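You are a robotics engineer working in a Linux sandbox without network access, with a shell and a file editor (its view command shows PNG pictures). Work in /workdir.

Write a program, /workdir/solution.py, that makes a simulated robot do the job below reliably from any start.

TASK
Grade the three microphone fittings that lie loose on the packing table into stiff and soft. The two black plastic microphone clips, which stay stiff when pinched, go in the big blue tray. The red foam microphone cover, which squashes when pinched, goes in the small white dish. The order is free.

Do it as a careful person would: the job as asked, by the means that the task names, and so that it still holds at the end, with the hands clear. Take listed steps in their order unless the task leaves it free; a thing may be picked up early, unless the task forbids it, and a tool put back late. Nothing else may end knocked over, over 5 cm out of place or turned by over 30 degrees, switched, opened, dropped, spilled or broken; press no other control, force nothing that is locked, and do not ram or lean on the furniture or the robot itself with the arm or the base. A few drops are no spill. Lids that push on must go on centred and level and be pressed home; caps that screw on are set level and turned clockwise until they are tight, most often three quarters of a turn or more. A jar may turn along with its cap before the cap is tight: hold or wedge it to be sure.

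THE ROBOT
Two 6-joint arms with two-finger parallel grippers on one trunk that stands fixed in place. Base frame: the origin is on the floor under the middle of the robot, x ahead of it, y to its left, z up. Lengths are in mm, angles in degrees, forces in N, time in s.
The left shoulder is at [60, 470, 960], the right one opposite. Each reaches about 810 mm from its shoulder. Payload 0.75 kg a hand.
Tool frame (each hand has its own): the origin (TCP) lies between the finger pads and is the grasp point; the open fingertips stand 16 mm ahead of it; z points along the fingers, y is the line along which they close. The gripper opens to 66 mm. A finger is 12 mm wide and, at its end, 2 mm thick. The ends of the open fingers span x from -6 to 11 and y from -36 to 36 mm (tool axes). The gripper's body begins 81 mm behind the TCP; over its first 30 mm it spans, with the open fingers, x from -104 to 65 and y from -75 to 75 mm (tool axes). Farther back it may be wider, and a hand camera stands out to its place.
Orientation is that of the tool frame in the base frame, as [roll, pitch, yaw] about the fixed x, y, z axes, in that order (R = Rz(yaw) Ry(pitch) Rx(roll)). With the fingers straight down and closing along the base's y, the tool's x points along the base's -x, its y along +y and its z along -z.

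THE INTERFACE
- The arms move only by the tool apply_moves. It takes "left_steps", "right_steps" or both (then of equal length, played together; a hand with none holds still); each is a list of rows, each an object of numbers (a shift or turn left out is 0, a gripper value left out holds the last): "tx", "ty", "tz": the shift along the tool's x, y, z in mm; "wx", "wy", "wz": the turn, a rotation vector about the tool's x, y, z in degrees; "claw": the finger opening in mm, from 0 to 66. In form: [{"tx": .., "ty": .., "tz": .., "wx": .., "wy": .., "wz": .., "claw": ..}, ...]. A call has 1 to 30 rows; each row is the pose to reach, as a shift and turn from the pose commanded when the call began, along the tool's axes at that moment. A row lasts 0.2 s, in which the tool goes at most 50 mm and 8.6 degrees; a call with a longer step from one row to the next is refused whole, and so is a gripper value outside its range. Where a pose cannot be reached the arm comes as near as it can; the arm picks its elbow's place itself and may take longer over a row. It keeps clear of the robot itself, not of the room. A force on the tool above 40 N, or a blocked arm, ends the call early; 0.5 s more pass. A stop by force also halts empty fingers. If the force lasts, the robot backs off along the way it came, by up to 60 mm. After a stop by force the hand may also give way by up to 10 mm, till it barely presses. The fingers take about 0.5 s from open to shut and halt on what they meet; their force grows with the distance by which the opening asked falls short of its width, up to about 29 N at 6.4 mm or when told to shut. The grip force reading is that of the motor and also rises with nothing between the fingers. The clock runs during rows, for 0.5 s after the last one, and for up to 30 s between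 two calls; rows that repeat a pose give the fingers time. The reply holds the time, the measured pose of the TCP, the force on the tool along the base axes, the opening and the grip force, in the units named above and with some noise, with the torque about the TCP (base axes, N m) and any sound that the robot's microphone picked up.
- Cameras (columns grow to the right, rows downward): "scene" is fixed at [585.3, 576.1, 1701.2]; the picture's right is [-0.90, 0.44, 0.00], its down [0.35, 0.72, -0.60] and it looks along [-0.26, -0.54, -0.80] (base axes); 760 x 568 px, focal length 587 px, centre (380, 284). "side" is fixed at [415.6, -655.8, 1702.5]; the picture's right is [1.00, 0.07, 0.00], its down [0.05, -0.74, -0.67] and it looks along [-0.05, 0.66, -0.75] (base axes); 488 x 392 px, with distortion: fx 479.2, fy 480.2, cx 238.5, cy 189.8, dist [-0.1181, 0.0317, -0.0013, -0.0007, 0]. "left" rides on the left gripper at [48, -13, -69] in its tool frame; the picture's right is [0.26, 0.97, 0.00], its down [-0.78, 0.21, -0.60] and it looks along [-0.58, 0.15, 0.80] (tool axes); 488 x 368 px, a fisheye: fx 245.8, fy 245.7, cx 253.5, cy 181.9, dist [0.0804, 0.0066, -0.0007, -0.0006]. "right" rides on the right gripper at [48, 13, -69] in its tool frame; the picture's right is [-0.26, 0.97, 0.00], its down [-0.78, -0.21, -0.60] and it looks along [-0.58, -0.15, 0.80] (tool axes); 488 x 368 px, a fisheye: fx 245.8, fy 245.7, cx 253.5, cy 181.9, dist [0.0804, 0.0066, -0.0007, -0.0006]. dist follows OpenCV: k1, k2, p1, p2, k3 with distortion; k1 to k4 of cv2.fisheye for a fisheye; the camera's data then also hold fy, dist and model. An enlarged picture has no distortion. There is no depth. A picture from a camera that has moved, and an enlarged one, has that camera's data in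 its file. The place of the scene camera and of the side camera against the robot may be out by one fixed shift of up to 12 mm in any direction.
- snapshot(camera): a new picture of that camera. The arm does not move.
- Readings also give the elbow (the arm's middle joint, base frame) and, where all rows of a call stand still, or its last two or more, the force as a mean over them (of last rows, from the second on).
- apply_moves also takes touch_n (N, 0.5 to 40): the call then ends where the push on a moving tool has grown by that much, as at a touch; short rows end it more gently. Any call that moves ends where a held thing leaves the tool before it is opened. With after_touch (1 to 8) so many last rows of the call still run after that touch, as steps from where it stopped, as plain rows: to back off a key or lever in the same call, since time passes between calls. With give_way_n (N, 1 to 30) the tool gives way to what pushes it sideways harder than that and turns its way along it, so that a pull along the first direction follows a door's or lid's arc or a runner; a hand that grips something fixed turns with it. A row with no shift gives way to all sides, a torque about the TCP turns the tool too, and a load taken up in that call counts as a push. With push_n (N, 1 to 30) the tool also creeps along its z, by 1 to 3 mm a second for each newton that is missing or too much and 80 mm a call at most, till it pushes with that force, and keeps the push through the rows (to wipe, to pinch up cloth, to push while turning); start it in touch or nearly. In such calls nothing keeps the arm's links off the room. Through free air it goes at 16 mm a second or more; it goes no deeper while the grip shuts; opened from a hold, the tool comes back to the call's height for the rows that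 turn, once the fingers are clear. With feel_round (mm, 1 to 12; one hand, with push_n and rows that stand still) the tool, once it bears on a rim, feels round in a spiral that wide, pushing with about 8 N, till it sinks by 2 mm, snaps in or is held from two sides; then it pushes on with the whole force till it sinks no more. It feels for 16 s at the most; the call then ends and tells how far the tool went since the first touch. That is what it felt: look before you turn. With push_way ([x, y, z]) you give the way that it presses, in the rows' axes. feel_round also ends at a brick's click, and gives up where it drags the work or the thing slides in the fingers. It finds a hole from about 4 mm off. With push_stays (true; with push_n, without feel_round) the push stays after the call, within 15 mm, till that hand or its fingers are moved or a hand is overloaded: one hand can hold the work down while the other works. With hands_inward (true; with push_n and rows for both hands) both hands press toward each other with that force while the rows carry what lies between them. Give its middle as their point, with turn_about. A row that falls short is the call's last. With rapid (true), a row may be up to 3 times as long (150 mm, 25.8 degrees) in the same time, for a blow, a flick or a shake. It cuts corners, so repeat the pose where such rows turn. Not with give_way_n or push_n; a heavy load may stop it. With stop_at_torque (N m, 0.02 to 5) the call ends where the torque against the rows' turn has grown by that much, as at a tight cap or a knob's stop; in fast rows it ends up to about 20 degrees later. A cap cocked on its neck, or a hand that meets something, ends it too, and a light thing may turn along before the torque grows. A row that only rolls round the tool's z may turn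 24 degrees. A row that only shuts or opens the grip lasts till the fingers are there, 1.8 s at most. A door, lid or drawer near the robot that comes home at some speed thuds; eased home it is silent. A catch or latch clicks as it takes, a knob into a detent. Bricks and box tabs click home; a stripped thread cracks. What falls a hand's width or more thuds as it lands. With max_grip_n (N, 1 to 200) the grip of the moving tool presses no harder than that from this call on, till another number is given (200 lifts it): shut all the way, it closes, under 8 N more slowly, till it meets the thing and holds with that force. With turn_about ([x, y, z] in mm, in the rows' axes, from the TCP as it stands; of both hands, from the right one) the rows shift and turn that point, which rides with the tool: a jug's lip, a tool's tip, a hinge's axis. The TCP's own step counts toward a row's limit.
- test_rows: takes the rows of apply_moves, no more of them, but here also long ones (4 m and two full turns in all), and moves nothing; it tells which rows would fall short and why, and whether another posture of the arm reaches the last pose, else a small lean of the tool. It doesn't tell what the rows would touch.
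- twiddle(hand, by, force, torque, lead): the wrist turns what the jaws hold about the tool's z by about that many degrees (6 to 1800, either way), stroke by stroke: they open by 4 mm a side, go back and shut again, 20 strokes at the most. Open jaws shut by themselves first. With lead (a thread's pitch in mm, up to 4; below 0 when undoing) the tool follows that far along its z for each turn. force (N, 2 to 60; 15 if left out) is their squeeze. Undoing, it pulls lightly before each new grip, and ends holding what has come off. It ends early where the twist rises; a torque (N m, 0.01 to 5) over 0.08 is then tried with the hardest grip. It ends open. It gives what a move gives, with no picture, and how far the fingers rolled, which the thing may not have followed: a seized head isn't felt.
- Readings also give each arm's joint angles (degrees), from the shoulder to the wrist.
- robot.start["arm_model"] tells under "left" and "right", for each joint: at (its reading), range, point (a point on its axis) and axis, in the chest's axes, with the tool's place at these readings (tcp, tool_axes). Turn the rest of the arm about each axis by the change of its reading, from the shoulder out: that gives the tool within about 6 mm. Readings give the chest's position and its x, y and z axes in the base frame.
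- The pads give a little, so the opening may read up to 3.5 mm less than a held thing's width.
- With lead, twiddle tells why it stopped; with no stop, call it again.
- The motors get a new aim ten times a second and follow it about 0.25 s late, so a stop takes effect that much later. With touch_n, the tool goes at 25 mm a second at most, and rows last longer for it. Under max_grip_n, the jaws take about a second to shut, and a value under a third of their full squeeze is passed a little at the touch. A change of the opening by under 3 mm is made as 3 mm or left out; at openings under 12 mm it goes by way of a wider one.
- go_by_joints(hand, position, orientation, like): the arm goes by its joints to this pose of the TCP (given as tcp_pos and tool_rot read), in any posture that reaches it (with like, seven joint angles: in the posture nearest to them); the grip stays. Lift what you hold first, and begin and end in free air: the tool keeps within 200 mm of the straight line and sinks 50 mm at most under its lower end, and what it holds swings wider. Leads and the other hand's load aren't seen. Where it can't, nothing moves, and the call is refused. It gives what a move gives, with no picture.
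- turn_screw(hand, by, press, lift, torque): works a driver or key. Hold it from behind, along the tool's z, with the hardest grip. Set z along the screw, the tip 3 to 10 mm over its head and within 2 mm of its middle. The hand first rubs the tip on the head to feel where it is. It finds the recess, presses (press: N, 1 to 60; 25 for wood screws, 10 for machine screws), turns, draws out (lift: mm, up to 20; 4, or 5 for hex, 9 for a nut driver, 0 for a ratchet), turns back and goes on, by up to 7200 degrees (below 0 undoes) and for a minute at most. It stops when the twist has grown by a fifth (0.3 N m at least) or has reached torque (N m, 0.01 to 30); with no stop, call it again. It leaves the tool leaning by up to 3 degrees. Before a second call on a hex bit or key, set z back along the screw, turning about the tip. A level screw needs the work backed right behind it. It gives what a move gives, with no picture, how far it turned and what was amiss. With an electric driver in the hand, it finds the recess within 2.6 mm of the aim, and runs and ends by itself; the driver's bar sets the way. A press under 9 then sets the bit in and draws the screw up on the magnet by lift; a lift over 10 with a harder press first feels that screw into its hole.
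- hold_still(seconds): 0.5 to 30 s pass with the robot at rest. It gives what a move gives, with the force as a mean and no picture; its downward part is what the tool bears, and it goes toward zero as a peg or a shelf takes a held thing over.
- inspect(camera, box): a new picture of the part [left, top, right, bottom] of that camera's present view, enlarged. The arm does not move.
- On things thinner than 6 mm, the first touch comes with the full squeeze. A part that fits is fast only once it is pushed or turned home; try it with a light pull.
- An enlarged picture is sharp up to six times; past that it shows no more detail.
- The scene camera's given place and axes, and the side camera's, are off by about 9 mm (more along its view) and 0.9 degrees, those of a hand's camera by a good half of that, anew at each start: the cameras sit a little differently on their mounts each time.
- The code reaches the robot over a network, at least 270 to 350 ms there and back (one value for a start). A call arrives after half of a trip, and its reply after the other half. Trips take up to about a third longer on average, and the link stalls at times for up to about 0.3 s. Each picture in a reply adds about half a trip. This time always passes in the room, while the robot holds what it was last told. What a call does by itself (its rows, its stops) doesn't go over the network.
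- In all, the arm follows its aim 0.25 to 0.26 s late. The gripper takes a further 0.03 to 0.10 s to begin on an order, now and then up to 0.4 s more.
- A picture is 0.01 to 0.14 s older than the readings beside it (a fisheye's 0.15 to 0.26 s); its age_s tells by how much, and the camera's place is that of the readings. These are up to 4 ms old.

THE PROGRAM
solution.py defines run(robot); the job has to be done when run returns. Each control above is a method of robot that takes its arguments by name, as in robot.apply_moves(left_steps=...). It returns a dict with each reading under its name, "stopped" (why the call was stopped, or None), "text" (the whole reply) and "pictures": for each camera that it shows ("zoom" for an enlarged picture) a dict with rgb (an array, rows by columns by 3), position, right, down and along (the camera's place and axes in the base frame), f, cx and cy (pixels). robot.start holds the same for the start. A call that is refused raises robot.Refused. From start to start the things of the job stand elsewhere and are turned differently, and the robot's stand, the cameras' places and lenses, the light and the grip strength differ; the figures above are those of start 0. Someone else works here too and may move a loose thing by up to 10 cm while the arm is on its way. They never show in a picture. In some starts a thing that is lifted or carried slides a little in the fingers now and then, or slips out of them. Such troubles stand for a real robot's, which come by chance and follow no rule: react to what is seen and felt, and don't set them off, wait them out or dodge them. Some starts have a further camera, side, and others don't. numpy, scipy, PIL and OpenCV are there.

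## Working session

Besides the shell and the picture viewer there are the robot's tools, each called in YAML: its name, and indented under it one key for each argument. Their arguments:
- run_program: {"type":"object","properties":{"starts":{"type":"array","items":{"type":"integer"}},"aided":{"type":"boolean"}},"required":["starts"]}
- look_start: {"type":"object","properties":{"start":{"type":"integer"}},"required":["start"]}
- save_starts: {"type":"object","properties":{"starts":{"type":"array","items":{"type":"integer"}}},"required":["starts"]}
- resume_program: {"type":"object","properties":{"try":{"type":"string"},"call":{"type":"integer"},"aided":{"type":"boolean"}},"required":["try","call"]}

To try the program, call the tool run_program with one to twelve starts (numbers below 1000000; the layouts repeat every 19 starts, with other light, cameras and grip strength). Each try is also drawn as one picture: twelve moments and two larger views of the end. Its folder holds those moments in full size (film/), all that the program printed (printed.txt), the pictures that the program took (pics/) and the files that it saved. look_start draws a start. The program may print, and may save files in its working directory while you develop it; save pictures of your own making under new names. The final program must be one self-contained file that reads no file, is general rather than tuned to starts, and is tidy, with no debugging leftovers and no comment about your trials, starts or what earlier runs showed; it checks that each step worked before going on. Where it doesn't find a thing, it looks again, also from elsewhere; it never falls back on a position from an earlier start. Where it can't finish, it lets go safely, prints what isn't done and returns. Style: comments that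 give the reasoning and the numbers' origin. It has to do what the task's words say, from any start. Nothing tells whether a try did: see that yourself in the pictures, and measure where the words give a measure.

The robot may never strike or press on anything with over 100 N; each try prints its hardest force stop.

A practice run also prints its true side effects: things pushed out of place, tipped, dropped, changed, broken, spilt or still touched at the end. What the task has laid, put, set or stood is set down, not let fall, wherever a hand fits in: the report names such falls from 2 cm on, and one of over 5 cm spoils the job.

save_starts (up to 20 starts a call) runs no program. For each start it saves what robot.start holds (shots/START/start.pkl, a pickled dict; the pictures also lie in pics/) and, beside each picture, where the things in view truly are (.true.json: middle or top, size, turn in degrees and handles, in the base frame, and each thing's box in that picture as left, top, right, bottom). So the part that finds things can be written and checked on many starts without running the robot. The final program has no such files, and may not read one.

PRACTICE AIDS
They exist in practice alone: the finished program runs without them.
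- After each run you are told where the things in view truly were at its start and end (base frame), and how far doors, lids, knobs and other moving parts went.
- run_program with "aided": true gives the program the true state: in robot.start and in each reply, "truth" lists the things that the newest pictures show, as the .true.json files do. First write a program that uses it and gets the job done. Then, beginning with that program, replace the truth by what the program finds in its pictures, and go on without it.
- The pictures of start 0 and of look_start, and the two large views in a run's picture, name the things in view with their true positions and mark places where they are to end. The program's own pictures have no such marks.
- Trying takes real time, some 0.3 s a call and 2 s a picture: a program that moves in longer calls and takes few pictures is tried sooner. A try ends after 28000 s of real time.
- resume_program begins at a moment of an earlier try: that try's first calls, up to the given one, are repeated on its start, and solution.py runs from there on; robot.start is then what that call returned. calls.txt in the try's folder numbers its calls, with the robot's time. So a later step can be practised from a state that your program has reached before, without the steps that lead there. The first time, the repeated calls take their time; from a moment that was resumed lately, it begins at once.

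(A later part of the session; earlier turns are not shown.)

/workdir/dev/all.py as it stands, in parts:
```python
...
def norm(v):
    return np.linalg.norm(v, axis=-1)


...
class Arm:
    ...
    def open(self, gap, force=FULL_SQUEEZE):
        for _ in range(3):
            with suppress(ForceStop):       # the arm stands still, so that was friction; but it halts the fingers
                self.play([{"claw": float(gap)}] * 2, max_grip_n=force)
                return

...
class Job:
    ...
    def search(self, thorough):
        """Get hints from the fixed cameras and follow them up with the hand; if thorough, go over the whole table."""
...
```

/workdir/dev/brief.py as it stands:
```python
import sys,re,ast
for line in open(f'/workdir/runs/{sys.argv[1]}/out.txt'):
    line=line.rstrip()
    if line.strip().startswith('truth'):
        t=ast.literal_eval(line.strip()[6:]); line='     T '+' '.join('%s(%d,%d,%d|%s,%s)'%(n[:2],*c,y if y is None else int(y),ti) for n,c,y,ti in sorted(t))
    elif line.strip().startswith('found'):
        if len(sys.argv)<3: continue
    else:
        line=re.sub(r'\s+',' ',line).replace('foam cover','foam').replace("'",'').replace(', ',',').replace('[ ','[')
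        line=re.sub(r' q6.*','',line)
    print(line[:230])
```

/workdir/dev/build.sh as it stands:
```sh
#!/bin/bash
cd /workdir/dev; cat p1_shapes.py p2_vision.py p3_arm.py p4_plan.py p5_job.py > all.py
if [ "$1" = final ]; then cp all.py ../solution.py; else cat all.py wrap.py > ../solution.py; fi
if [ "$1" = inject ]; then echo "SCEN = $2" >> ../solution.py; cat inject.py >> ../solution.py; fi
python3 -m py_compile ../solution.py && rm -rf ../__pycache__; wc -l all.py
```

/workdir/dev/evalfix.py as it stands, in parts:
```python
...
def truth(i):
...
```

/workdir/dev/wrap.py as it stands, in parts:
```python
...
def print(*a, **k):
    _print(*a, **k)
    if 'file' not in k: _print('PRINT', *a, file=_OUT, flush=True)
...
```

run_program:
  starts: [49,45,44,47,41,43]
  aided: true

```text
start 49: the program ran to its end; ended at 313 s after 162 calls; force stops 0; side effects: none; picture: runs/018_start49/film.png
truly, at the start (base frame, mm): microphone clip middle [442.0, 98.0, 878.0], turned -73.0 degrees; outgoing mail tray top [520.0, -160.0, 863.0], turned 90.0 degrees; microphone clip middle [574.0, 46.0, 878.0], turned 3.0 degrees; foam windscreen middle [470.0, 170.0, 895.0]; pick dish top [470.0, 310.0, 863.0], turned 90.0 degrees; pick dish middle [470.0, 310.0, 867.0], turned 90.0 degrees; outgoing mail tray middle [520.0, -160.0, 885.0], turned 90.0 degrees; rubber stamp middle [465.0, -380.0, 896.0], turned -90.0 degrees; postal scale power key middle [707.0, 190.0, 893.0], slid to -0.0 (shut 0.0, open 3.0)
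truly, at the end (base frame, mm): microphone clip middle [522.0, -92.0, 881.0], turned -146.0 degrees; outgoing mail tray top [520.0, -159.0, 863.0], turned 90.0 degrees; microphone clip middle [452.0, -152.0, 879.0], turned 162.0 degrees; foam windscreen middle [471.0, 310.0, 896.0]; pick dish top [470.0, 310.0, 863.0], turned 90.0 degrees; rubber stamp middle [465.0, -480.0, 896.0], turned -90.0 degrees; rubber stamp middle [465.0, -380.0, 896.0], turned -90.0 degrees; print transfer middle [435.0, 650.0, 860.0], its own corners [[385.0, 715.0, 860.0], [385.0, 585.0, 860.0], [485.0, 585.0, 860.0], [485.0, 715.0, 860.0]], 100% lying open; pick dish middle [470.0, 310.0, 867.0], turned 90.0 degrees; sealer timer knob middle [606.0, 578.0, 885.0], turned to 0.0 degrees (shut 0.0, open 270.0); ink pad middle [635.0, -410.0, 868.0], turned -90.0 degrees; outgoing mail tray middle [520.0, -159.0, 885.0], turned 90.0 degrees
truly, parts that move: postal scale power key slides from 0 (shut) to 3 (open) mm: -0 at the start, -0 to -0 on the way, -0 at the end; sealer timer knob turns from 0 (shut) to 270 (open) degrees: 0 at the start, 0 to 0 on the way, 0 at the end; postal scale tare key slides from 0 (shut) to 3 (open) mm: -0 at the start, -0 to -0 on the way, -0 at the end; postage print key slides from 0 (shut) to 3 (open) mm: -0 at the start, -0 to -0 on the way, -0 at the end; sealer arm turns from 0 (shut) to 22 (open) degrees: -0 at the start, -0 to -0 on the way, -0 at the end; scale pan slides from 0 (shut) to 10 (open) mm: 0.6 at the start, 0.6 to 0.6 on the way, 0.6 at the end
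INJECT move foam
Trying again, as the foam cover is no longer where it was.
The foam cover, 60 mm wide, pinches to 6 mm: soft.
INJECT move dish
INJECT drop foam
Trying again, as it fell.
The foam cover, 58 mm wide, pinches to 18 mm: soft.
INJECT move clip
INJECT late clip
Trying again, as the pinch on the clip ended at 0 mm.
The clip, 34 mm wide, pinches to 34 mm: stiff.
INJECT move tray
INJECT drop clip
Trying again, as it fell.
Trying again, as the fingers cannot get at the clip.
The clip, 34 mm wide, pinches to 33 mm: stiff.
Done: 1 of 1 foam cover(s) in the white dish.
Done: 2 of 2 clip(s) in the blue tray.

start 45: the program ran to its end; ended at 319 s after 161 calls; force stops 1, the hardest at 40 N; side effects: none; picture: runs/018_start45/film.png
truly, at the start (base frame, mm): microphone clip middle [446.0, 75.0, 878.0], turned 110.0 degrees; outgoing mail tray top [520.0, -160.0, 863.0], turned 90.0 degrees; microphone clip middle [595.0, 109.0, 878.0], turned -38.0 degrees; foam windscreen middle [470.0, 170.0, 895.0]; pick dish top [470.0, 310.0, 863.0], turned 90.0 degrees; pick dish middle [470.0, 310.0, 867.0], turned 90.0 degrees; outgoing mail tray middle [520.0, -160.0, 885.0], turned 90.0 degrees; rubber stamp middle [465.0, -380.0, 896.0], turned -90.0 degrees; postal scale power key middle [707.0, 190.0, 893.0], slid to -0.0 (shut 0.0, open 3.0)
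truly, at the end (base frame, mm): microphone clip middle [560.0, -82.0, 879.0], turned 110.0 degrees; outgoing mail tray top [521.0, -156.0, 863.0], turned 90.0 degrees; microphone clip middle [492.0, -86.0, 881.0], turned -111.0 degrees; foam windscreen middle [474.0, 312.0, 898.0]; pick dish top [470.0, 310.0, 863.0], turned 90.0 degrees; rubber stamp middle [465.0, -380.0, 896.0], turned -90.0 degrees; rubber stamp middle [465.0, -480.0, 896.0], turned -90.0 degrees; print transfer middle [435.0, 650.0, 860.0], its own corners [[385.0, 715.0, 860.0], [385.0, 585.0, 860.0], [485.0, 585.0, 860.0], [485.0, 715.0, 860.0]], 100% lying open; pick dish middle [470.0, 310.0, 867.0], turned 90.0 degrees; sealer timer knob middle [606.0, 578.0, 885.0], turned to 0.0 degrees (shut 0.0, open 270.0); ink pad middle [635.0, -410.0, 868.0], turned -90.0 degrees; outgoing mail tray middle [521.0, -156.0, 885.0], turned 90.0 degrees
truly, parts that move: postal scale power key slides from 0 (shut) to 3 (open) mm: -0 at the start, -0 to -0 on the way, -0 at the end; sealer timer knob turns from 0 (shut) to 270 (open) degrees: 0 at the start, 0 to 0 on the way, 0 at the end; postal scale tare key slides from 0 (shut) to 3 (open) mm: -0 at the start, -0 to -0 on the way, -0 at the end; postage print key slides from 0 (shut) to 3 (open) mm: -0 at the start, -0 to -0 on the way, -0 at the end; sealer arm turns from 0 (shut) to 22 (open) degrees: -0 at the start, -0 to -0 on the way, -0 at the end; scale pan slides from 0 (shut) to 10 (open) mm: 0.6 at the start, 0.6 to 0.6 on the way, 0.6 at the end
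INJECT move foam
The foam cover, 60 mm wide, pinches to 7 mm: soft.
INJECT move dish
INJECT drop foam
Trying again, as it fell.
INJECT move clip
Trying again, as the clip is no longer where it was.
INJECT late clip
Trying again, as the pinch on the clip ended at 0 mm.
The clip, 34 mm wide, pinches to 33 mm: stiff.
INJECT move tray
INJECT drop clip
Trying again, as it fell.
The clip, 39 mm wide, pinches to 39 mm: stiff.
Trying again, as the left hand was stopped in row 3 (left hand): the force on the tool passed its limit at 40 N (the readings are from after the stop); the commanded pose is now the measured one.
The clip, 34 mm wide, pinches to 40 mm: stiff.
Done: 1 of 1 foam cover(s) in the white dish.
Done: 2 of 2 clip(s) in the blue tray.

start 44: the program ran to its end; ended at 347 s after 192 calls; force stops 0; side effects: none; picture: runs/018_start44/film.png
truly, at the start (base frame, mm): microphone clip middle [355.0, 101.0, 878.0], turned 40.0 degrees; outgoing mail tray top [520.0, -110.0, 863.0], turned 90.0 degrees; microphone clip middle [584.0, 157.0, 878.0], turned -97.0 degrees; foam windscreen middle [470.0, 220.0, 895.0]; pick dish top [470.0, 360.0, 863.0], turned 90.0 degrees; outgoing mail tray middle [520.0, -110.0, 885.0], turned 90.0 degrees; pick dish middle [470.0, 360.0, 867.0], turned 90.0 degrees; rubber stamp middle [465.0, -330.0, 896.0], turned -90.0 degrees
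truly, at the end (base frame, mm): microphone clip middle [532.0, -16.0, 881.0], turned 28.0 degrees; outgoing mail tray top [520.0, -110.0, 863.0], turned 90.0 degrees; microphone clip middle [640.0, 45.0, 876.0], turned -20.0 degrees; foam windscreen middle [473.0, 360.0, 898.0]; pick dish top [470.0, 360.0, 863.0], turned 90.0 degrees; rubber stamp middle [465.0, -430.0, 896.0], turned -90.0 degrees; rubber stamp middle [465.0, -330.0, 896.0], turned -90.0 degrees; print transfer middle [435.0, 700.0, 860.0], its own corners [[385.0, 765.0, 860.0], [385.0, 635.0, 860.0], [485.0, 635.0, 860.0], [485.0, 765.0, 860.0]], 100% lying open; pick dish middle [470.0, 360.0, 867.0], turned 90.0 degrees; sealer timer knob middle [606.0, 628.0, 885.0], turned to 0.0 degrees (shut 0.0, open 270.0); ink pad middle [635.0, -360.0, 868.0], turned -90.0 degrees
truly, parts that move: sealer timer knob turns from 0 (shut) to 270 (open) degrees: 0 at the start, 0 to 0 on the way, 0 at the end; postal scale tare key slides from 0 (shut) to 3 (open) mm: -0 at the start, -0 to -0 on the way, -0 at the end; postal scale power key slides from 0 (shut) to 3 (open) mm: -0 at the start, -0 to -0 on the way, -0 at the end; postage print key slides from 0 (shut) to 3 (open) mm: -0 at the start, -0 to -0 on the way, -0 at the end; sealer arm turns from 0 (shut) to 22 (open) degrees: -0 at the start, -0 to -0 on the way, -0 at the end; scale pan slides from 0 (shut) to 10 (open) mm: 0.6 at the start, 0.6 to 0.6 on the way, 0.6 at the end
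INJECT move foam
The foam cover, 60 mm wide, pinches to 7 mm: soft.
INJECT move dish
INJECT drop foam
Trying again, as it fell.
The foam cover, 60 mm wide, pinches to 7 mm: soft.
INJECT move clip
INJECT late clip
Trying again, as the pinch on the clip ended at 0 mm.
The clip, 34 mm wide, pinches to 33 mm: stiff.
INJECT move tray
INJECT drop clip
Trying again, as it fell.
Trying again, as the fingers cannot get at the clip.
Trying again, as the fingers cannot get at the clip.
Trying again, as the fingers cannot get at the clip.
Trying again, as the fingers cannot get at the clip.
Trying again, as the fingers cannot get at the clip.
The clip, 34 mm wide, pinches to 33 mm: stiff.
Trying again, as the fingers cannot get at the clip.
Trying again, as the fingers cannot get at the clip.
Trying again, as the fingers cannot get at the clip.
Trying again, as the fingers cannot get at the clip.
Trying again, as the fingers cannot get at the clip.
Trying again, as the fingers cannot get at the clip.
Trying again, as the fingers cannot get at the clip.
Trying again, as the fingers cannot get at the clip.
Trying again, as the fingers cannot get at the clip.
Trying again, as the fingers cannot get at the clip.
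Trying again, as the fingers cannot get at the clip.
Trying again, as the fingers cannot get at the clip.
Trying again, as the fingers cannot get at the clip.
Done: 1 of 1 foam cover(s) in the white dish.
Not done: 1 of 2 clip(s) in the blue tray.

start 47: the program ran to its end; ended at 325 s after 167 calls; force stops 0; side effects: none; picture: runs/018_start47/film.png
truly, at the start (base frame, mm): microphone clip middle [315.0, -12.0, 878.0], turned -34.0 degrees; outgoing mail tray top [470.0, -160.0, 863.0], turned 90.0 degrees; microphone clip middle [567.0, 96.0, 878.0], turned -44.0 degrees; foam windscreen middle [420.0, 170.0, 895.0]; pick dish top [420.0, 310.0, 863.0], turned 90.0 degrees; pick dish middle [420.0, 310.0, 867.0], turned 90.0 degrees; outgoing mail tray middle [470.0, -160.0, 885.0], turned 90.0 degrees; postal scale power key middle [657.0, 190.0, 893.0], slid to -0.0 (shut 0.0, open 3.0); rubber stamp middle [415.0, -380.0, 896.0], turned -90.0 degrees; postal scale tare key middle [657.0, 30.0, 893.0], slid to -0.0 (shut 0.0, open 3.0); sealer timer knob middle [556.0, 578.0, 885.0], turned to 0.0 degrees (shut 0.0, open 270.0)
truly, at the end (base frame, mm): microphone clip middle [403.0, -68.0, 881.0], turned 32.0 degrees; outgoing mail tray top [470.0, -160.0, 863.0], turned 90.0 degrees; microphone clip middle [524.0, -94.0, 879.0], turned 136.0 degrees; foam windscreen middle [422.0, 309.0, 898.0]; pick dish top [420.0, 310.0, 863.0], turned 90.0 degrees; rubber stamp middle [415.0, -480.0, 896.0], turned -90.0 degrees; rubber stamp middle [415.0, -380.0, 896.0], turned -90.0 degrees; print transfer middle [385.0, 650.0, 860.0], its own corners [[335.0, 715.0, 860.0], [335.0, 585.0, 860.0], [435.0, 585.0, 860.0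], [435.0, 715.0, 860.0]], 100% lying open; sealer timer knob middle [556.0, 578.0, 885.0], turned to 0.0 degrees (shut 0.0, open 270.0); pick dish middle [420.0, 310.0, 867.0], turned 90.0 degrees; ink pad middle [585.0, -410.0, 868.0], turned -90.0 degrees; outgoing mail tray middle [470.0, -160.0, 885.0], turned 90.0 degrees; sealer arm middle [714.0, 560.0, 992.0], turned to -0.0 degrees (shut 0.0, open 22.0)
truly, parts that move: postal scale power key slides from 0 (shut) to 3 (open) mm: -0 at the start, -0 to -0 on the way, -0 at the end; postal scale tare key slides from 0 (shut) to 3 (open) mm: -0 at the start, -0 to -0 on the way, -0 at the end; sealer timer knob turns from 0 (shut) to 270 (open) degrees: 0 at the start, 0 to 0 on the way, 0 at the end; sealer arm turns from 0 (shut) to 22 (open) degrees: -0 at the start, -0 to -0 on the way, -0 at the end; postage print key slides from 0 (shut) to 3 (open) mm: -0 at the start, -0 to -0 on the way, -0 at the end; scale pan slides from 0 (shut) to 10 (open) mm: 0.6 at the start, 0.6 to 0.6 on the way, 0.6 at the end
INJECT move foam
The foam cover, 60 mm wide, pinches to 8 mm: soft.
INJECT move dish
INJECT drop foam
Trying again, as it fell.
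The foam cover, 60 mm wide, pinches to 8 mm: soft.
INJECT move clip
INJECT late clip
Trying again, as the pinch on the clip ended at 0 mm.
The clip, 34 mm wide, pinches to 34 mm: stiff.
INJECT move tray
INJECT drop clip
Trying again, as it fell.
The clip, 39 mm wide, pinches to 35 mm: stiff.
The clip, 34 mm wide, pinches to 33 mm: stiff.
Done: 1 of 1 foam cover(s) in the white dish.
Done: 2 of 2 clip(s) in the blue tray.

start 41: the program ran to its end; ended at 271 s after 142 calls; force stops 0; side effects: none; picture: runs/018_start41/film.png
truly, at the start (base frame, mm): microphone clip middle [392.0, 131.0, 878.0], turned -129.0 degrees; outgoing mail tray top [470.0, -110.0, 863.0], turned 90.0 degrees; microphone clip middle [507.0, 187.0, 878.0], turned 159.0 degrees; foam windscreen middle [420.0, 220.0, 895.0]; pick dish top [420.0, 360.0, 863.0], turned 90.0 degrees; outgoing mail tray middle [470.0, -110.0, 885.0], turned 90.0 degrees; pick dish middle [420.0, 360.0, 867.0], turned 90.0 degrees; rubber stamp middle [415.0, -330.0, 896.0], turned -90.0 degrees; postal scale tare key middle [657.0, 80.0, 893.0], slid to -0.0 (shut 0.0, open 3.0)
truly, at the end (base frame, mm): microphone clip middle [428.0, -40.0, 881.0], turned -145.0 degrees; outgoing mail tray top [470.0, -110.0, 863.0], turned 90.0 degrees; microphone clip middle [481.0, -25.0, 881.0], turned -175.0 degrees; foam windscreen middle [427.0, 361.0, 898.0]; pick dish top [420.0, 360.0, 863.0], turned 90.0 degrees; rubber stamp middle [415.0, -430.0, 896.0], turned -90.0 degrees; rubber stamp middle [415.0, -330.0, 896.0], turned -90.0 degrees; pick dish middle [420.0, 360.0, 867.0], turned 90.0 degrees; print transfer middle [385.0, 700.0, 860.0], its own corners [[335.0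, 765.0, 860.0], [335.0, 635.0, 860.0], [435.0, 635.0, 860.0], [435.0, 765.0, 860.0]], 100% lying open; sealer timer knob middle [556.0, 628.0, 885.0], turned to 0.0 degrees (shut 0.0, open 270.0); ink pad middle [585.0, -360.0, 868.0], turned -90.0 degrees; sealer arm middle [714.0, 610.0, 992.0], turned to -0.0 degrees (shut 0.0, open 22.0)
truly, parts that move: postal scale tare key slides from 0 (shut) to 3 (open) mm: -0 at the start, -0 to -0 on the way, -0 at the end; sealer timer knob turns from 0 (shut) to 270 (open) degrees: 0 at the start, 0 to 0 on the way, 0 at the end; sealer arm turns from 0 (shut) to 22 (open) degrees: -0 at the start, -0 to -0 on the way, -0 at the end; postal scale power key slides from 0 (shut) to 3 (open) mm: -0 at the start, -0 to -0 on the way, -0 at the end; postage print key slides from 0 (shut) to 3 (open) mm: -0 at the start, -0 to -0 on the way, -0 at the end; scale pan slides from 0 (shut) to 10 (open) mm: 0.6 at the start, 0.6 to 0.6 on the way, 0.6 at the end
INJECT move foam
Trying again, as the foam cover is no longer where it was.
The foam cover, 60 mm wide, pinches to 6 mm: soft.
INJECT move dish
INJECT drop foam
Trying again, as it fell.
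INJECT move clip
INJECT late clip
Trying again, as the pinch on the clip ended at 0 mm.
The clip, 34 mm wide, pinches to 33 mm: stiff.
INJECT move tray
INJECT drop clip
Trying again, as it fell.
The clip, 34 mm wide, pinches to 33 mm: stiff.
The clip, 34 mm wide, pinches to 33 mm: stiff.
Done: 1 of 1 foam cover(s) in the white dish.
Done: 2 of 2 clip(s) in the blue tray.

start 43: the program ran to its end; ended at 378 s after 196 calls; force stops 0; side effects: none; picture: runs/018_start43/film.png
truly, at the start (base frame, mm): microphone clip middle [465.0, 65.0, 878.0], turned 80.0 degrees; outgoing mail tray top [470.0, -160.0, 863.0], turned 90.0 degrees; microphone clip middle [547.0, 111.0, 878.0], turned 113.0 degrees; foam windscreen middle [420.0, 170.0, 895.0]; pick dish top [420.0, 310.0, 863.0], turned 90.0 degrees; pick dish middle [420.0, 310.0, 867.0], turned 90.0 degrees; outgoing mail tray middle [470.0, -160.0, 885.0], turned 90.0 degrees; rubber stamp middle [415.0, -380.0, 896.0], turned -90.0 degrees; postal scale power key middle [657.0, 190.0, 893.0], slid to -0.0 (shut 0.0, open 3.0); postal scale tare key middle [657.0, 30.0, 893.0], slid to -0.0 (shut 0.0, open 3.0)
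truly, at the end (base frame, mm): microphone clip middle [432.0, -88.0, 879.0], turned 111.0 degrees; outgoing mail tray top [471.0, -162.0, 863.0], turned 90.0 degrees; microphone clip middle [507.0, -103.0, 881.0], turned 28.0 degrees; foam windscreen middle [425.0, 306.0, 898.0]; pick dish top [420.0, 310.0, 863.0], turned 90.0 degrees; rubber stamp middle [415.0, -480.0, 896.0], turned -90.0 degrees; rubber stamp middle [415.0, -380.0, 896.0], turned -90.0 degrees; print transfer middle [385.0, 650.0, 860.0], its own corners [[335.0, 715.0, 860.0], [335.0, 585.0, 860.0], [435.0, 585.0, 860.0], [435.0, 715.0, 860.0]], 100% lying open; sealer timer knob middle [556.0, 578.0, 885.0], turned to 0.0 degrees (shut 0.0, open 270.0); pick dish middle [420.0, 310.0, 867.0], turned 90.0 degrees; ink pad middle [585.0, -410.0, 868.0], turned -90.0 degrees; outgoing mail tray middle [471.0, -162.0, 885.0], turned 90.0 degrees; sealer arm middle [714.0, 560.0, 992.0], turned to -0.0 degrees (shut 0.0, open 22.0)
truly, parts that move: postal scale power key slides from 0 (shut) to 3 (open) mm: -0 at the start, -0 to -0 on the way, -0 at the end; postal scale tare key slides from 0 (shut) to 3 (open) mm: -0 at the start, -0 to -0 on the way, -0 at the end; sealer timer knob turns from 0 (shut) to 270 (open) degrees: 0 at the start, 0 to 0 on the way, 0 at the end; sealer arm turns from 0 (shut) to 22 (open) degrees: -0 at the start, -0 to -0 on the way, -0 at the end; postage print key slides from 0 (shut) to 3 (open) mm: -0 at the start, -0 to -0 on the way, -0 at the end; scale pan slides from 0 (shut) to 10 (open) mm: 0.6 at the start, 0.6 to 0.6 on the way, 0.6 at the end
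INJECT move foam
Trying again, as the foam cover is no longer where it was.
INJECT move clip
Trying again, as the clip is no longer where it was.
INJECT late clip
Trying again, as the pinch on the clip ended at 0 mm.
Trying again, as the clip is no longer where it was.
The clip, 34 mm wide, pinches to 33 mm: stiff.
INJECT move tray
INJECT drop clip
Trying again, as it fell.
The clip, 34 mm wide, pinches to 33 mm: stiff.
The clip, 39 mm wide, pinches to 39 mm: stiff.
The foam cover, 60 mm wide, pinches to 4 mm: soft.
INJECT move dish
INJECT drop foam
Trying again, as it fell.
The foam cover, 60 mm wide, pinches to 6 mm: soft.
Done: 1 of 1 foam cover(s) in the white dish.
Done: 2 of 2 clip(s) in the blue tray.
```

```bash
cd /workdir/dev; ls ../runs/017_start1032 | head -30 | tr '\n' ' '; cat > moved.py <<'E'
import re,glob,sys,pickle,json,numpy as np
exec(open('all.py').read());exec('def truth'+open('evalfix.py').read().split("def truth")[1].split("if __name__")[0])
for f in sorted(glob.glob('../runs/0*/out.txt')):
    if not any(p in f for p in sys.argv[1:]): continue
    st=int(re.search(r'start(\d+)',f)[1]);T=truth(st%19);P=np.array([t['centre'][:2] for t in T['clip']+T['foam']])
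    last=None;o=[];tr=[];di=[]
    for l in open(f):
        if l.startswith('LOOK'):
            m=re.search(r'\] \((-?[\d.]+), (-?[\d.]+)[^)]*\) \((-?[\d.]+), (-?[\d.]+)',l)
            if m: tr.append(np.hypot(float(m[1])-T['tray'][0]['centre'][0],float(m[2])-T['tray'][0]['centre'][1]));di.append(np.hypot(float(m[3])-T['dish'][0]['centre'][0],float(m[4])-T['dish'][0]['centre'][1]))
        if l.startswith('  grasp'): last=np.array(re.search(r'\[(.*?)\]',l)[1].split()[:2],float)
        if 'pinches' in l: o.append(int(norm(P-last).min()))
    print(f[8:-8],o,'tray',int(max(tr)),'dish',int(max(di)),end=' | ')
E
python3 moved.py 009_ 010_ 015_ 017_; echo; python3 brief.py 018_start44 v | grep -n -A14 "drop clip" | cut -c1-220;  python3 brief.py 018_start44 v | grep -B8 -m3 "cannot get" | cut -c1-220
```

```text
calls.txt film film.png look00.png look01.png look02.png look03.png look04.png look05.png look06.png look07.png look08.png look09.png look10.png look11.png look12.png look13.png look14.png look15.png look16.png looks.pkl out.txt pics printed.txt solution.py 009_start11 [4, 11, 17] tray 19 dish 12 | 009_start16 [6, 15, 9] tray 17 dish 8 | 009_start22 [9, 10, 13] tray 29 dish 15 | 009_start24 [3, 15, 16] tray 10 dish 7 | 009_start29 [3, 11, 15] tray 27 dish 13 | 009_start34 [6, 11, 16] tray 26 dish 9 | 010_start102 [5, 24, 10] tray 26 dish 9 | 010_start121 [5, 24, 10] tray 22 dish 5 | 010_start144 [4, 9, 17] tray 17 dish 13 | 010_start167 [7, 12, 13] tray 29 dish 11 | 010_start180 [3, 15, 11] tray 16 dish 9 | 010_start203 [3, 13, 13] tray 14 dish 11 | 010_start215 [3, 14, 11] tray 19 dish 12 | 010_start239 [2, 8, 18] tray 16 dish 12 | 015_start1000 [3, 14, 10] tray 11 dish 9 | 015_start1001 [3, 13, 12] tray 16 dish 11 | 015_start1002 [6, 8, 12] tray 14 dish 11 | 015_start1003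 [4, 14, 15] tray 21 dish 10 | 015_start1005 [5, 20, 15] tray 17 dish 9 | 015_start1006 [5, 12, 9] tray 26 dish 10 | 015_start1010 [6, 12, 9] tray 23 dish 9 | 015_start1014 [6, 11, 23] tray 21 dish 11 | 015_start1015 [1, 14, 9] tray 10 dish 19 | 015_start1018 [5, 10] tray 19 dish 17 | 017_start1018 [5, 9, 19] tray 18 dish 16 | 017_start1030 [9, 13, 10] tray 19 dish 11 | 017_start1032 [2, 12, 13] tray 14 dish 5 | 017_start1033 [7, 27, 11] tray 24 dish 10 | 017_start1035 [4, 14, 11] tray 19 dish 12 | 017_start1037 [4, 10, 20] tray 18 dish 11 | 017_start1052 [7, 29, 12] tray 33 dish 3 | 017_start1056 [4, 9, 19] tray 20 dish 13 | 
182:PRINT INJECT drop clip
183- glide 93 [571 160 929 -3 -28 -7] D 534 miss [-0.8 1.3 -21.7] 1.7deg F 9 gap 32.9
184- glide 94 [571 160 929 -3 -28 -7] D 534 miss [0.1 -1. -2.3] 0.8deg F 10 gap 32.9
185- glide 95 [576 115 929 -12 -28 -20] D 546 miss [0.4 3.6 21. ] 1.8deg F 19 gap 32.9
186- glide 96 [576 115 929 -12 -28 -20] D 546 miss [2.2 -0.8 7.5] 1.0deg F 26 gap 32.9
187- call 97 ({claw: 66.0},{max_grip_n: 200}) gap 66.0 F 0.0 {}
188- call 98 ({claw: 0.0},{max_grip_n: 200}) gap 0.0 F 21.6 {}
189- empty gap 0.0
190-PRINT Trying again,as it fell.
191-== recover call 98
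192- call 99 ({claw: 0.0},{max_grip_n: 200}) gap 0.0 F 21.6 {}
193- glide 100 [578 114 990 -13 -29 -20] D 564 miss [-0.8 -1.1 -17.4] 1.6deg F 14 gap 0.0
194- glide 101 [578 114 990 -13 -29 -20] D 564 miss [-0.4 -0.2 -10.7] 1.1deg F 9 gap 0.0
195- call 102 ({claw: 66.0},{max_grip_n: 200}) gap 66.0 F 0.0 {}
196- glide 103 [579 114 1011 -13 -29 -21] D 571 miss [-0.1 -0.2 -1.1] 0.1deg F 8 gap 66.0
== pick call 105
 grasp [645 44 892 -23 -38 -22] roll 9 twist 14 room 12
 glide 106 [591 77 990 -23 -38 -22] D 548 miss [-4.7 2.4 22.4] 0.7deg F 5 gap 66.0
 glide 107 [591 77 990 -23 -38 -22] D 548 miss [1.4 -1.3 2.4] 0.8deg F 6 gap 66.0
 glide 108 [591 77 956 -23 -38 -22] D 539 miss [0.6 -0.6 -0. ] 0.3deg F 8 gap 66.0
     found [(1, 642.7, 45.6, 71, 0.69, 1.0, 56)] clip
LOOK 20 call 109 err [2.4 -1.1 -0.3] (532.2,-115.7,93,0.85,0.38) (470.2,359.3,90,1.0) [(foam,0,473.1,359.1,-1,0.98),(clip,0,355.2,103.1,39,0.85),(clip,1,642.7,45.6,71,0.69)]
     T fo(473,360,898|None,None) mi(355,101,878|40,15) mi(640,45,876|-20,90) ou(520,-110,885|90,0) pi(470,360,867|90,0)
PRINT Trying again,as the fingers cannot get at the clip.
--
 glide 111 [592 76 990 -24 -38 -22] D 549 miss [-1.1 -1.2 -11.7] 1.4deg F 9 gap 66.0
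 call 112 ({claw: 66.0},{max_grip_n: 200}) gap 66.0 F 0.2 {}
 glide 113 [592 75 1009 -24 -37 -22] D 560 miss [0.1 0.2 -1.5] 0.2deg F 7 gap 66.0
 glide 114 [517 148 1060 -13 -18 -36] D 564 miss [-0.3 -0.6 3.5] 0.5deg F 9 gap 66.0
     found [(1, 642.3, 45.7, 71, 0.91, 1.0, 45)] clip
LOOK 21 call 115 err [2.2 0.4 -0.6] (522.1,-109.7,90,1.0,0.41) (470.2,359.3,90,1.0) [(foam,0,473.1,359.1,-1,0.98),(clip,0,355.2,103.1,39,0.85),(clip,1,642.3,45.7,71,0.91)]
     T fo(473,360,898|None,None) mi(355,101,878|40,15) mi(640,45,876|-20,90) ou(520,-110,885|90,0) pi(470,360,867|90,0)
== pick call 115
PRINT Trying again,as the fingers cannot get at the clip.
== recover call 115
 call 116 ({claw: 66.0},{max_grip_n: 200}) gap 66.0 F 0.1 {}
 glide 117 [477 191 1077 -6 -8 -35] D 562 miss [1.7 -0.7 3.9] 1.1deg F 27 gap 66.0
     found [(1, 641.3, 46.2, 71, 0.86, 1.0, 47)] clip
LOOK 22 call 118 err [2.2 0.4 -0.6] (522.1,-109.7,90,1.0,0.57) (470.2,359.3,90,1.0) [(foam,0,473.1,359.1,-1,0.98),(clip,0,355.2,103.1,39,0.85),(clip,1,641.3,46.2,71,0.86)]
     T fo(473,360,898|None,None) mi(355,101,878|40,15) mi(640,45,876|-20,90) ou(520,-110,885|90,0) pi(470,360,867|90,0)
== pick call 118
PRINT Trying again,as the fingers cannot get at the clip.
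```

View /workdir/runs/018_start44/film.png

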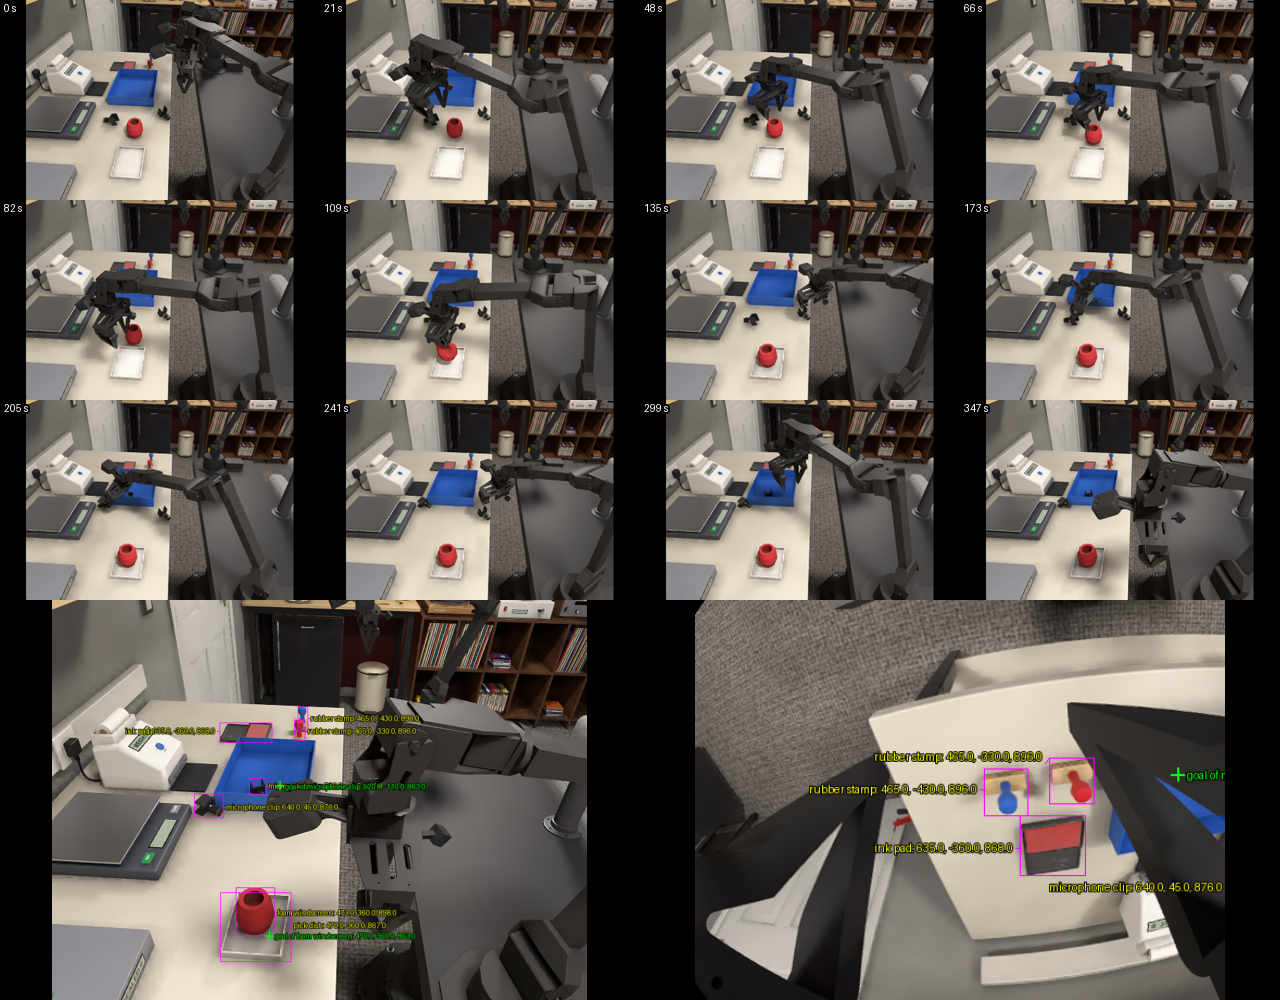

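```bash
cd /workdir/dev; python3 brief.py 018_start45 | grep -B22 -A52 "STOP" | cut -c1-200
```

```text
PRINT The clip,39 mm wide,pinches to 39 mm: stiff.
== place call 94
 release [534 -84 901 -44 -18 -70] (clip,1,540.4,-98.8,-159,0.0) tilt 8 room 3
 glide 95 [446 143 973 -40 3 -94] D 462 miss [-1.8 1.1 -22.1] 2.4deg F 10 gap 38.8
 glide 96 [446 143 973 -40 3 -94] D 462 miss [-1.8 0.4 0.6] 0.2deg F 9 gap 38.8
 glide 97 [534 -84 973 -54 -25 -72] D 571 miss [1.4 2.1 20.9] 1.3deg F 26 gap 38.8
 glide 98 [534 -84 973 -54 -25 -72] D 571 miss [2.8 -2. 4.8] 0.8deg F 17 gap 38.8
LOOK 18 call 99 err [0.4 -0.8 4. ] (516.2,-167.1,88,0.95,0.27) (468.1,311.2,88,0.48) [(clip,0,592.6,103.1,-41,0.96),(foam,0,478.8,303.0,-2,0.97)]
     T fo(474,312,898|None,None) mi(551,-96,960|-34,96) mi(595,109,878|-38,15) ou(520,-160,885|90,0)
 release [546 -62 895 -39 -28 -54] (clip,1,555.6,-74.9,-144,0.0) tilt 8 room 1
 glide 100 [546 -62 973 -43 -32 -54] D 570 miss [-0.3 -1.5 -29.6] 2.1deg F 32 gap 38.8
 glide 101 [546 -62 973 -43 -32 -54] D 570 miss [-1.2 1.1 -0.7] 0.4deg F 26 gap 38.8
LOOK 19 call 102 err [1.6 -0.1 3.9] (520.6,-176.6,87,0.86,0.24) (468.1,311.2,88,0.48) [(clip,0,592.6,103.1,-41,0.96),(foam,0,478.8,303.0,-2,0.97)]
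     T fo(474,312,898|None,None) mi(563,-66,957|-39,91) mi(595,109,878|-38,15) ou(520,-160,885|90,0)
 release [556 -73 895 -39 -28 -54] (clip,1,565.1,-85.2,-144,0.0) tilt 8 room 1
 glide 103 [556 -73 973 -47 -36 -54] D 570 miss [-5.6 1.1 20.7] 1.0deg F 24 gap 38.8
 glide 104 [556 -73 973 -47 -36 -54] D 570 miss [1.5 -0.6 4.7] 0.8deg F 28 gap 38.8
== set_down call 104
 glide 105 [556 -73 925 -44 -33 -54] D 571 miss [2.4 0.7 3.1] 0.5deg F 21 gap 38.8
 glide 106 [556 -73 891 -39 -28 -54] D 584 miss [3.8 -3.2 23.6] 2.8deg F 29 gap 38.8
 call 107 ({claw: 0.0},{max_grip_n: 3.0}) gap 39.7 F 4.0 {}
 glide 108 [556 -73 891 -39 -28 -54] D 584 miss [3.4 -4.3 22.8] 3.0deg F 16 gap 39.7
 call 109 gap 39.7 F 4.0 STOP stopped in row 3 (left hand): the force on the tool passed its limit at 40 N (the readings are from after the stop); the commanded pose is now the measured one {}
PRINT Trying again,as the left hand was stopped in row 3 (left hand): the force on the tool passed its limit at 40 N (the readings are from after the stop); the commanded pose is now the measured one.
== recover call 109
 call 110 ({claw: 0.0},{max_grip_n: 200}) gap 38.9 F 29.8 {}
== place call 110
 release [556 -73 895 -39 -28 -54] (clip,1,565.1,-85.2,-144,0.0) tilt 8 room 1
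 glide 111 [558 -76 973 -48 -37 -56] D 571 miss [0.1 -0.4 -21.8] 1.4deg F 34 gap 38.9
 glide 112 [558 -76 973 -48 -37 -56] D 571 miss [-0.8 0.1 -5.5] 0.7deg F 10 gap 38.9
 glide 113 [556 -73 973 -47 -36 -54] D 570 miss [1.6 -1. 8.5] 1.2deg F 32 gap 38.9
LOOK 20 call 114 err [-0.7 0.2 3.6] (515.5,-159.7,87,1.0,0.31) (468.1,311.2,88,0.48) [(clip,0,592.6,103.1,-41,0.96),(foam,0,478.8,303.0,-2,0.97)]
     T fo(474,312,898|None,None) mi(577,-80,966|-47,91) mi(595,109,878|-38,15) ou(520,-160,885|90,0)
 release [546 -73 901 -44 -19 -69] (clip,1,552.8,-87.1,-158,0.0) tilt 8 room 4
 glide 115 [546 -73 973 -53 -26 -71] D 571 miss [-1. 1.2 2.1] 0.4deg F 11 gap 38.9
== set_down call 115
 glide 116 [546 -73 931 -51 -25 -70] D 571 miss [-0.4 0.4 21.9] 1.8deg F 24 gap 38.9
 glide 117 [546 -73 931 -51 -25 -70] D 571 miss [0.6 1.2 1.4] 0.1deg F 28 gap 38.9
 glide 118 [546 -73 897 -44 -19 -69] D 587 miss [2.1 -1.4 8.2] 1.2deg F 32 gap 38.9
 call 119 ({claw: 0.0},{max_grip_n: 3.0}) gap 39.7 F 4.2 {}
 glide 120 [546 -73 897 -44 -19 -69] D 587 miss [1.5 -2.3 7.1] 1.7deg F 7 gap 39.7
 call 121 ({claw: 49.0},{max_grip_n: 200}) gap 48.7 F 0.0 {}
 glide 122 [547 -75 964 -53 -26 -71] D 572 miss [-0.1 1.3 -41.6] 3.9deg F 32 gap 48.8
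 glide 123 [547 -75 964 -53 -26 -71] D 572 miss [-0.5 2.5 -0.1] 0.3deg F 17 gap 48.8
 call 124 ({claw: 66.0},{max_grip_n: 200}) gap 65.8 F 0.1 {}
== check_home call 124
 glide 125 [547 -73 995 -54 -28 -71] D 572 miss [-0.2 -0.4 -5.2] 0.6deg F 13 gap 65.8
 glide 126 [473 23 1055 -24 -21 -49] D 559 miss [0.3 1.4 3.4] 0.8deg F 9 gap 65.8
LOOK 21 call 127 err [-2.4 -0.7 4.1] (511.4,-166.4,88,1.0,0.66) (468.1,311.2,88,0.48) [(foam,0,478.8,303.0,-2,0.97),(clip,0,597.0,98.4,-41,0.96),(clip,1,557.7,-99.5,-162,0.82)]
     T fo(474,312,898|None,None) mi(560,-82,879|110,90) mi(595,109,878|-38,15) ou(521,-156,885|90,0) pi(470,310,867|90,0)
== pick call 127
 grasp [583 87 898 14 -37 44] roll 18 twist 80 room 12
 glide 128 [530 67 990 10 -42 46] D 571 miss [-2.3 0.9 24.1] 1.9deg F 29 gap 65.8
 glide 129 [530 67 990 10 -42 46] D 571 miss [-0.8 -0.4 1.3] 0.3deg F 21 gap 65.8
 glide 130 [530 67 968 11 -41 45] D 570 miss [0.8 -1.7 4.8] 0.8deg F 8 gap 65.8
LOOK 22 call 131 err [0.8 -0.7 4. ] (511.4,-166.4,88,1.0,0.0) (468.1,311.2,88,0.48) [(foam,0,478.8,303.0,-2,0.97),(clip,1,557.7,-99.5,-162,0.82),(clip,0,592.6,95.9,-43,0.71)]
     T fo(474,312,898|None,None) mi(560,-82,879|110,90) mi(595,109,878|-38,15) ou(521,-156,885|90,0) pi(470,310,867|90,0)
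 grasp [579 85 898 12 -38 41] roll 18 twist 78 room 12
 glide 132 [554 78 929 11 -39 42] D 571 miss [-1.2 -0.8 0.3] 0.1deg F 9 gap 65.8
 call 133 ({claw: 50.0},{max_grip_n: 200}) gap 49.8 F 0.0 {}
LOOK 23 call 134 err [-0.8 -0.7 4.1] (511.4,-166.4,88,1.0,0.0) (468.1,311.2,88,0.48) [(foam,0,478.8,303.0,-2,0.97),(clip,1,557.7,-99.5,-162,0.82),(clip,0,596.3,95.3,-49,0.67)]
     T fo(474,312,898|None,None) mi(560,-82,879|110,90) mi(595,109,878|-38,15) ou(521,-156,885|90,0) pi(470,310,867|90,0)
 grasp [581 86 898 13 -40 35] roll 15 twist 72 room 12
 glide 135 [581 86 898 13 -40 35] D 579 miss [0.2 1.5 -1.8] 0.4deg F 31 gap 49.8
 call 136 ({claw: 0.0},{max_grip_n: 200}) gap 40.1 F 32.9 {}
PRINT The clip,34 mm wide,pinches to 40 mm: stiff.
== place call 136
 release [471 -91 902 -40 -4 -84] (clip,0,472.7,-109.3,-174,0.0) tilt 0 room 11
 glide 137 [582 87 979 9 -48 38] D 569 miss [1.5 0.1 -24.7] 2.2deg F 30 gap 40.0
 glide 138 [582 87 979 9 -48 38] D 569 miss [-0.7 0.3 0.4] 0.4deg F 25 gap 40.0
 glide 140 [471 -91 979 -50 -11 -86] D 570 miss [-2.1 2.3 24.3] 1.8deg F 9 gap 40.1
 glide 141 [471 -91 979 -50 -11 -86] D 570 miss [-0. -0.5 2.4] 0.5deg F 15 gap 40.1
LOOK 24 call 142 err [-0.6 -1.2 4.2] (515.7,-166.4,90,1.0,0.31) (468.1,311.2,88,0.48) [(foam,0,478.8,303.0,-2,0.97),(clip,1,562.0,-99.5,-162,0.0)]
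     T fo(474,312,898|None,None) mi(488,-107,971|-145,10) mi(560,-82,879|110,90) ou(521,-156,885|90,0) pi(470,310,867|90,0)
 release [469 -88 905 -29 -21 -54] (clip,0,479.3,-101.0,-144,0.0) tilt 4 room 12
```

```bash
cd /workdir/dev; ./build.sh; python3 -c "
import random; random.seed(5)
o=[]
for l in range(19):
    s=random.randrange(2000,999000); s+= (l-s)%19; o.append(s)
print(o)"
```

```text
1252 all.py
[655177, 269858, 779838, 377951, 835833, 725995, 990248, 884400, 777849, 685719, 969143, 557794, 32426, 883171, 490252, 815666, 991189, 263167, 682517]
```

```bash
cd /workdir/dev; cat build.sh; wc -l all.py ../solution.py; ls ../runs | tail -20
```

```text
#!/bin/bash
cd /workdir/dev; cat p1_shapes.py p2_vision.py p3_arm.py p4_plan.py p5_job.py > all.py
if [ "$1" = final ]; then cp all.py ../solution.py; else cat all.py wrap.py > ../solution.py; fi
if [ "$1" = inject ]; then echo "SCEN = $2" >> ../solution.py; cat inject.py >> ../solution.py; fi
python3 -m py_compile ../solution.py && rm -rf ../__pycache__; wc -l all.py
  1252 all.py
  1316 ../solution.py
  2568 total
015_start1006
015_start1010
015_start1014
015_start1015
015_start1018
016_start1018
017_start1018
017_start1030
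017_start1032
017_start1033
017_start1035
017_start1037
017_start1052
017_start1056
018_start41
018_start43
018_start44
018_start45
018_start47
018_start49
```

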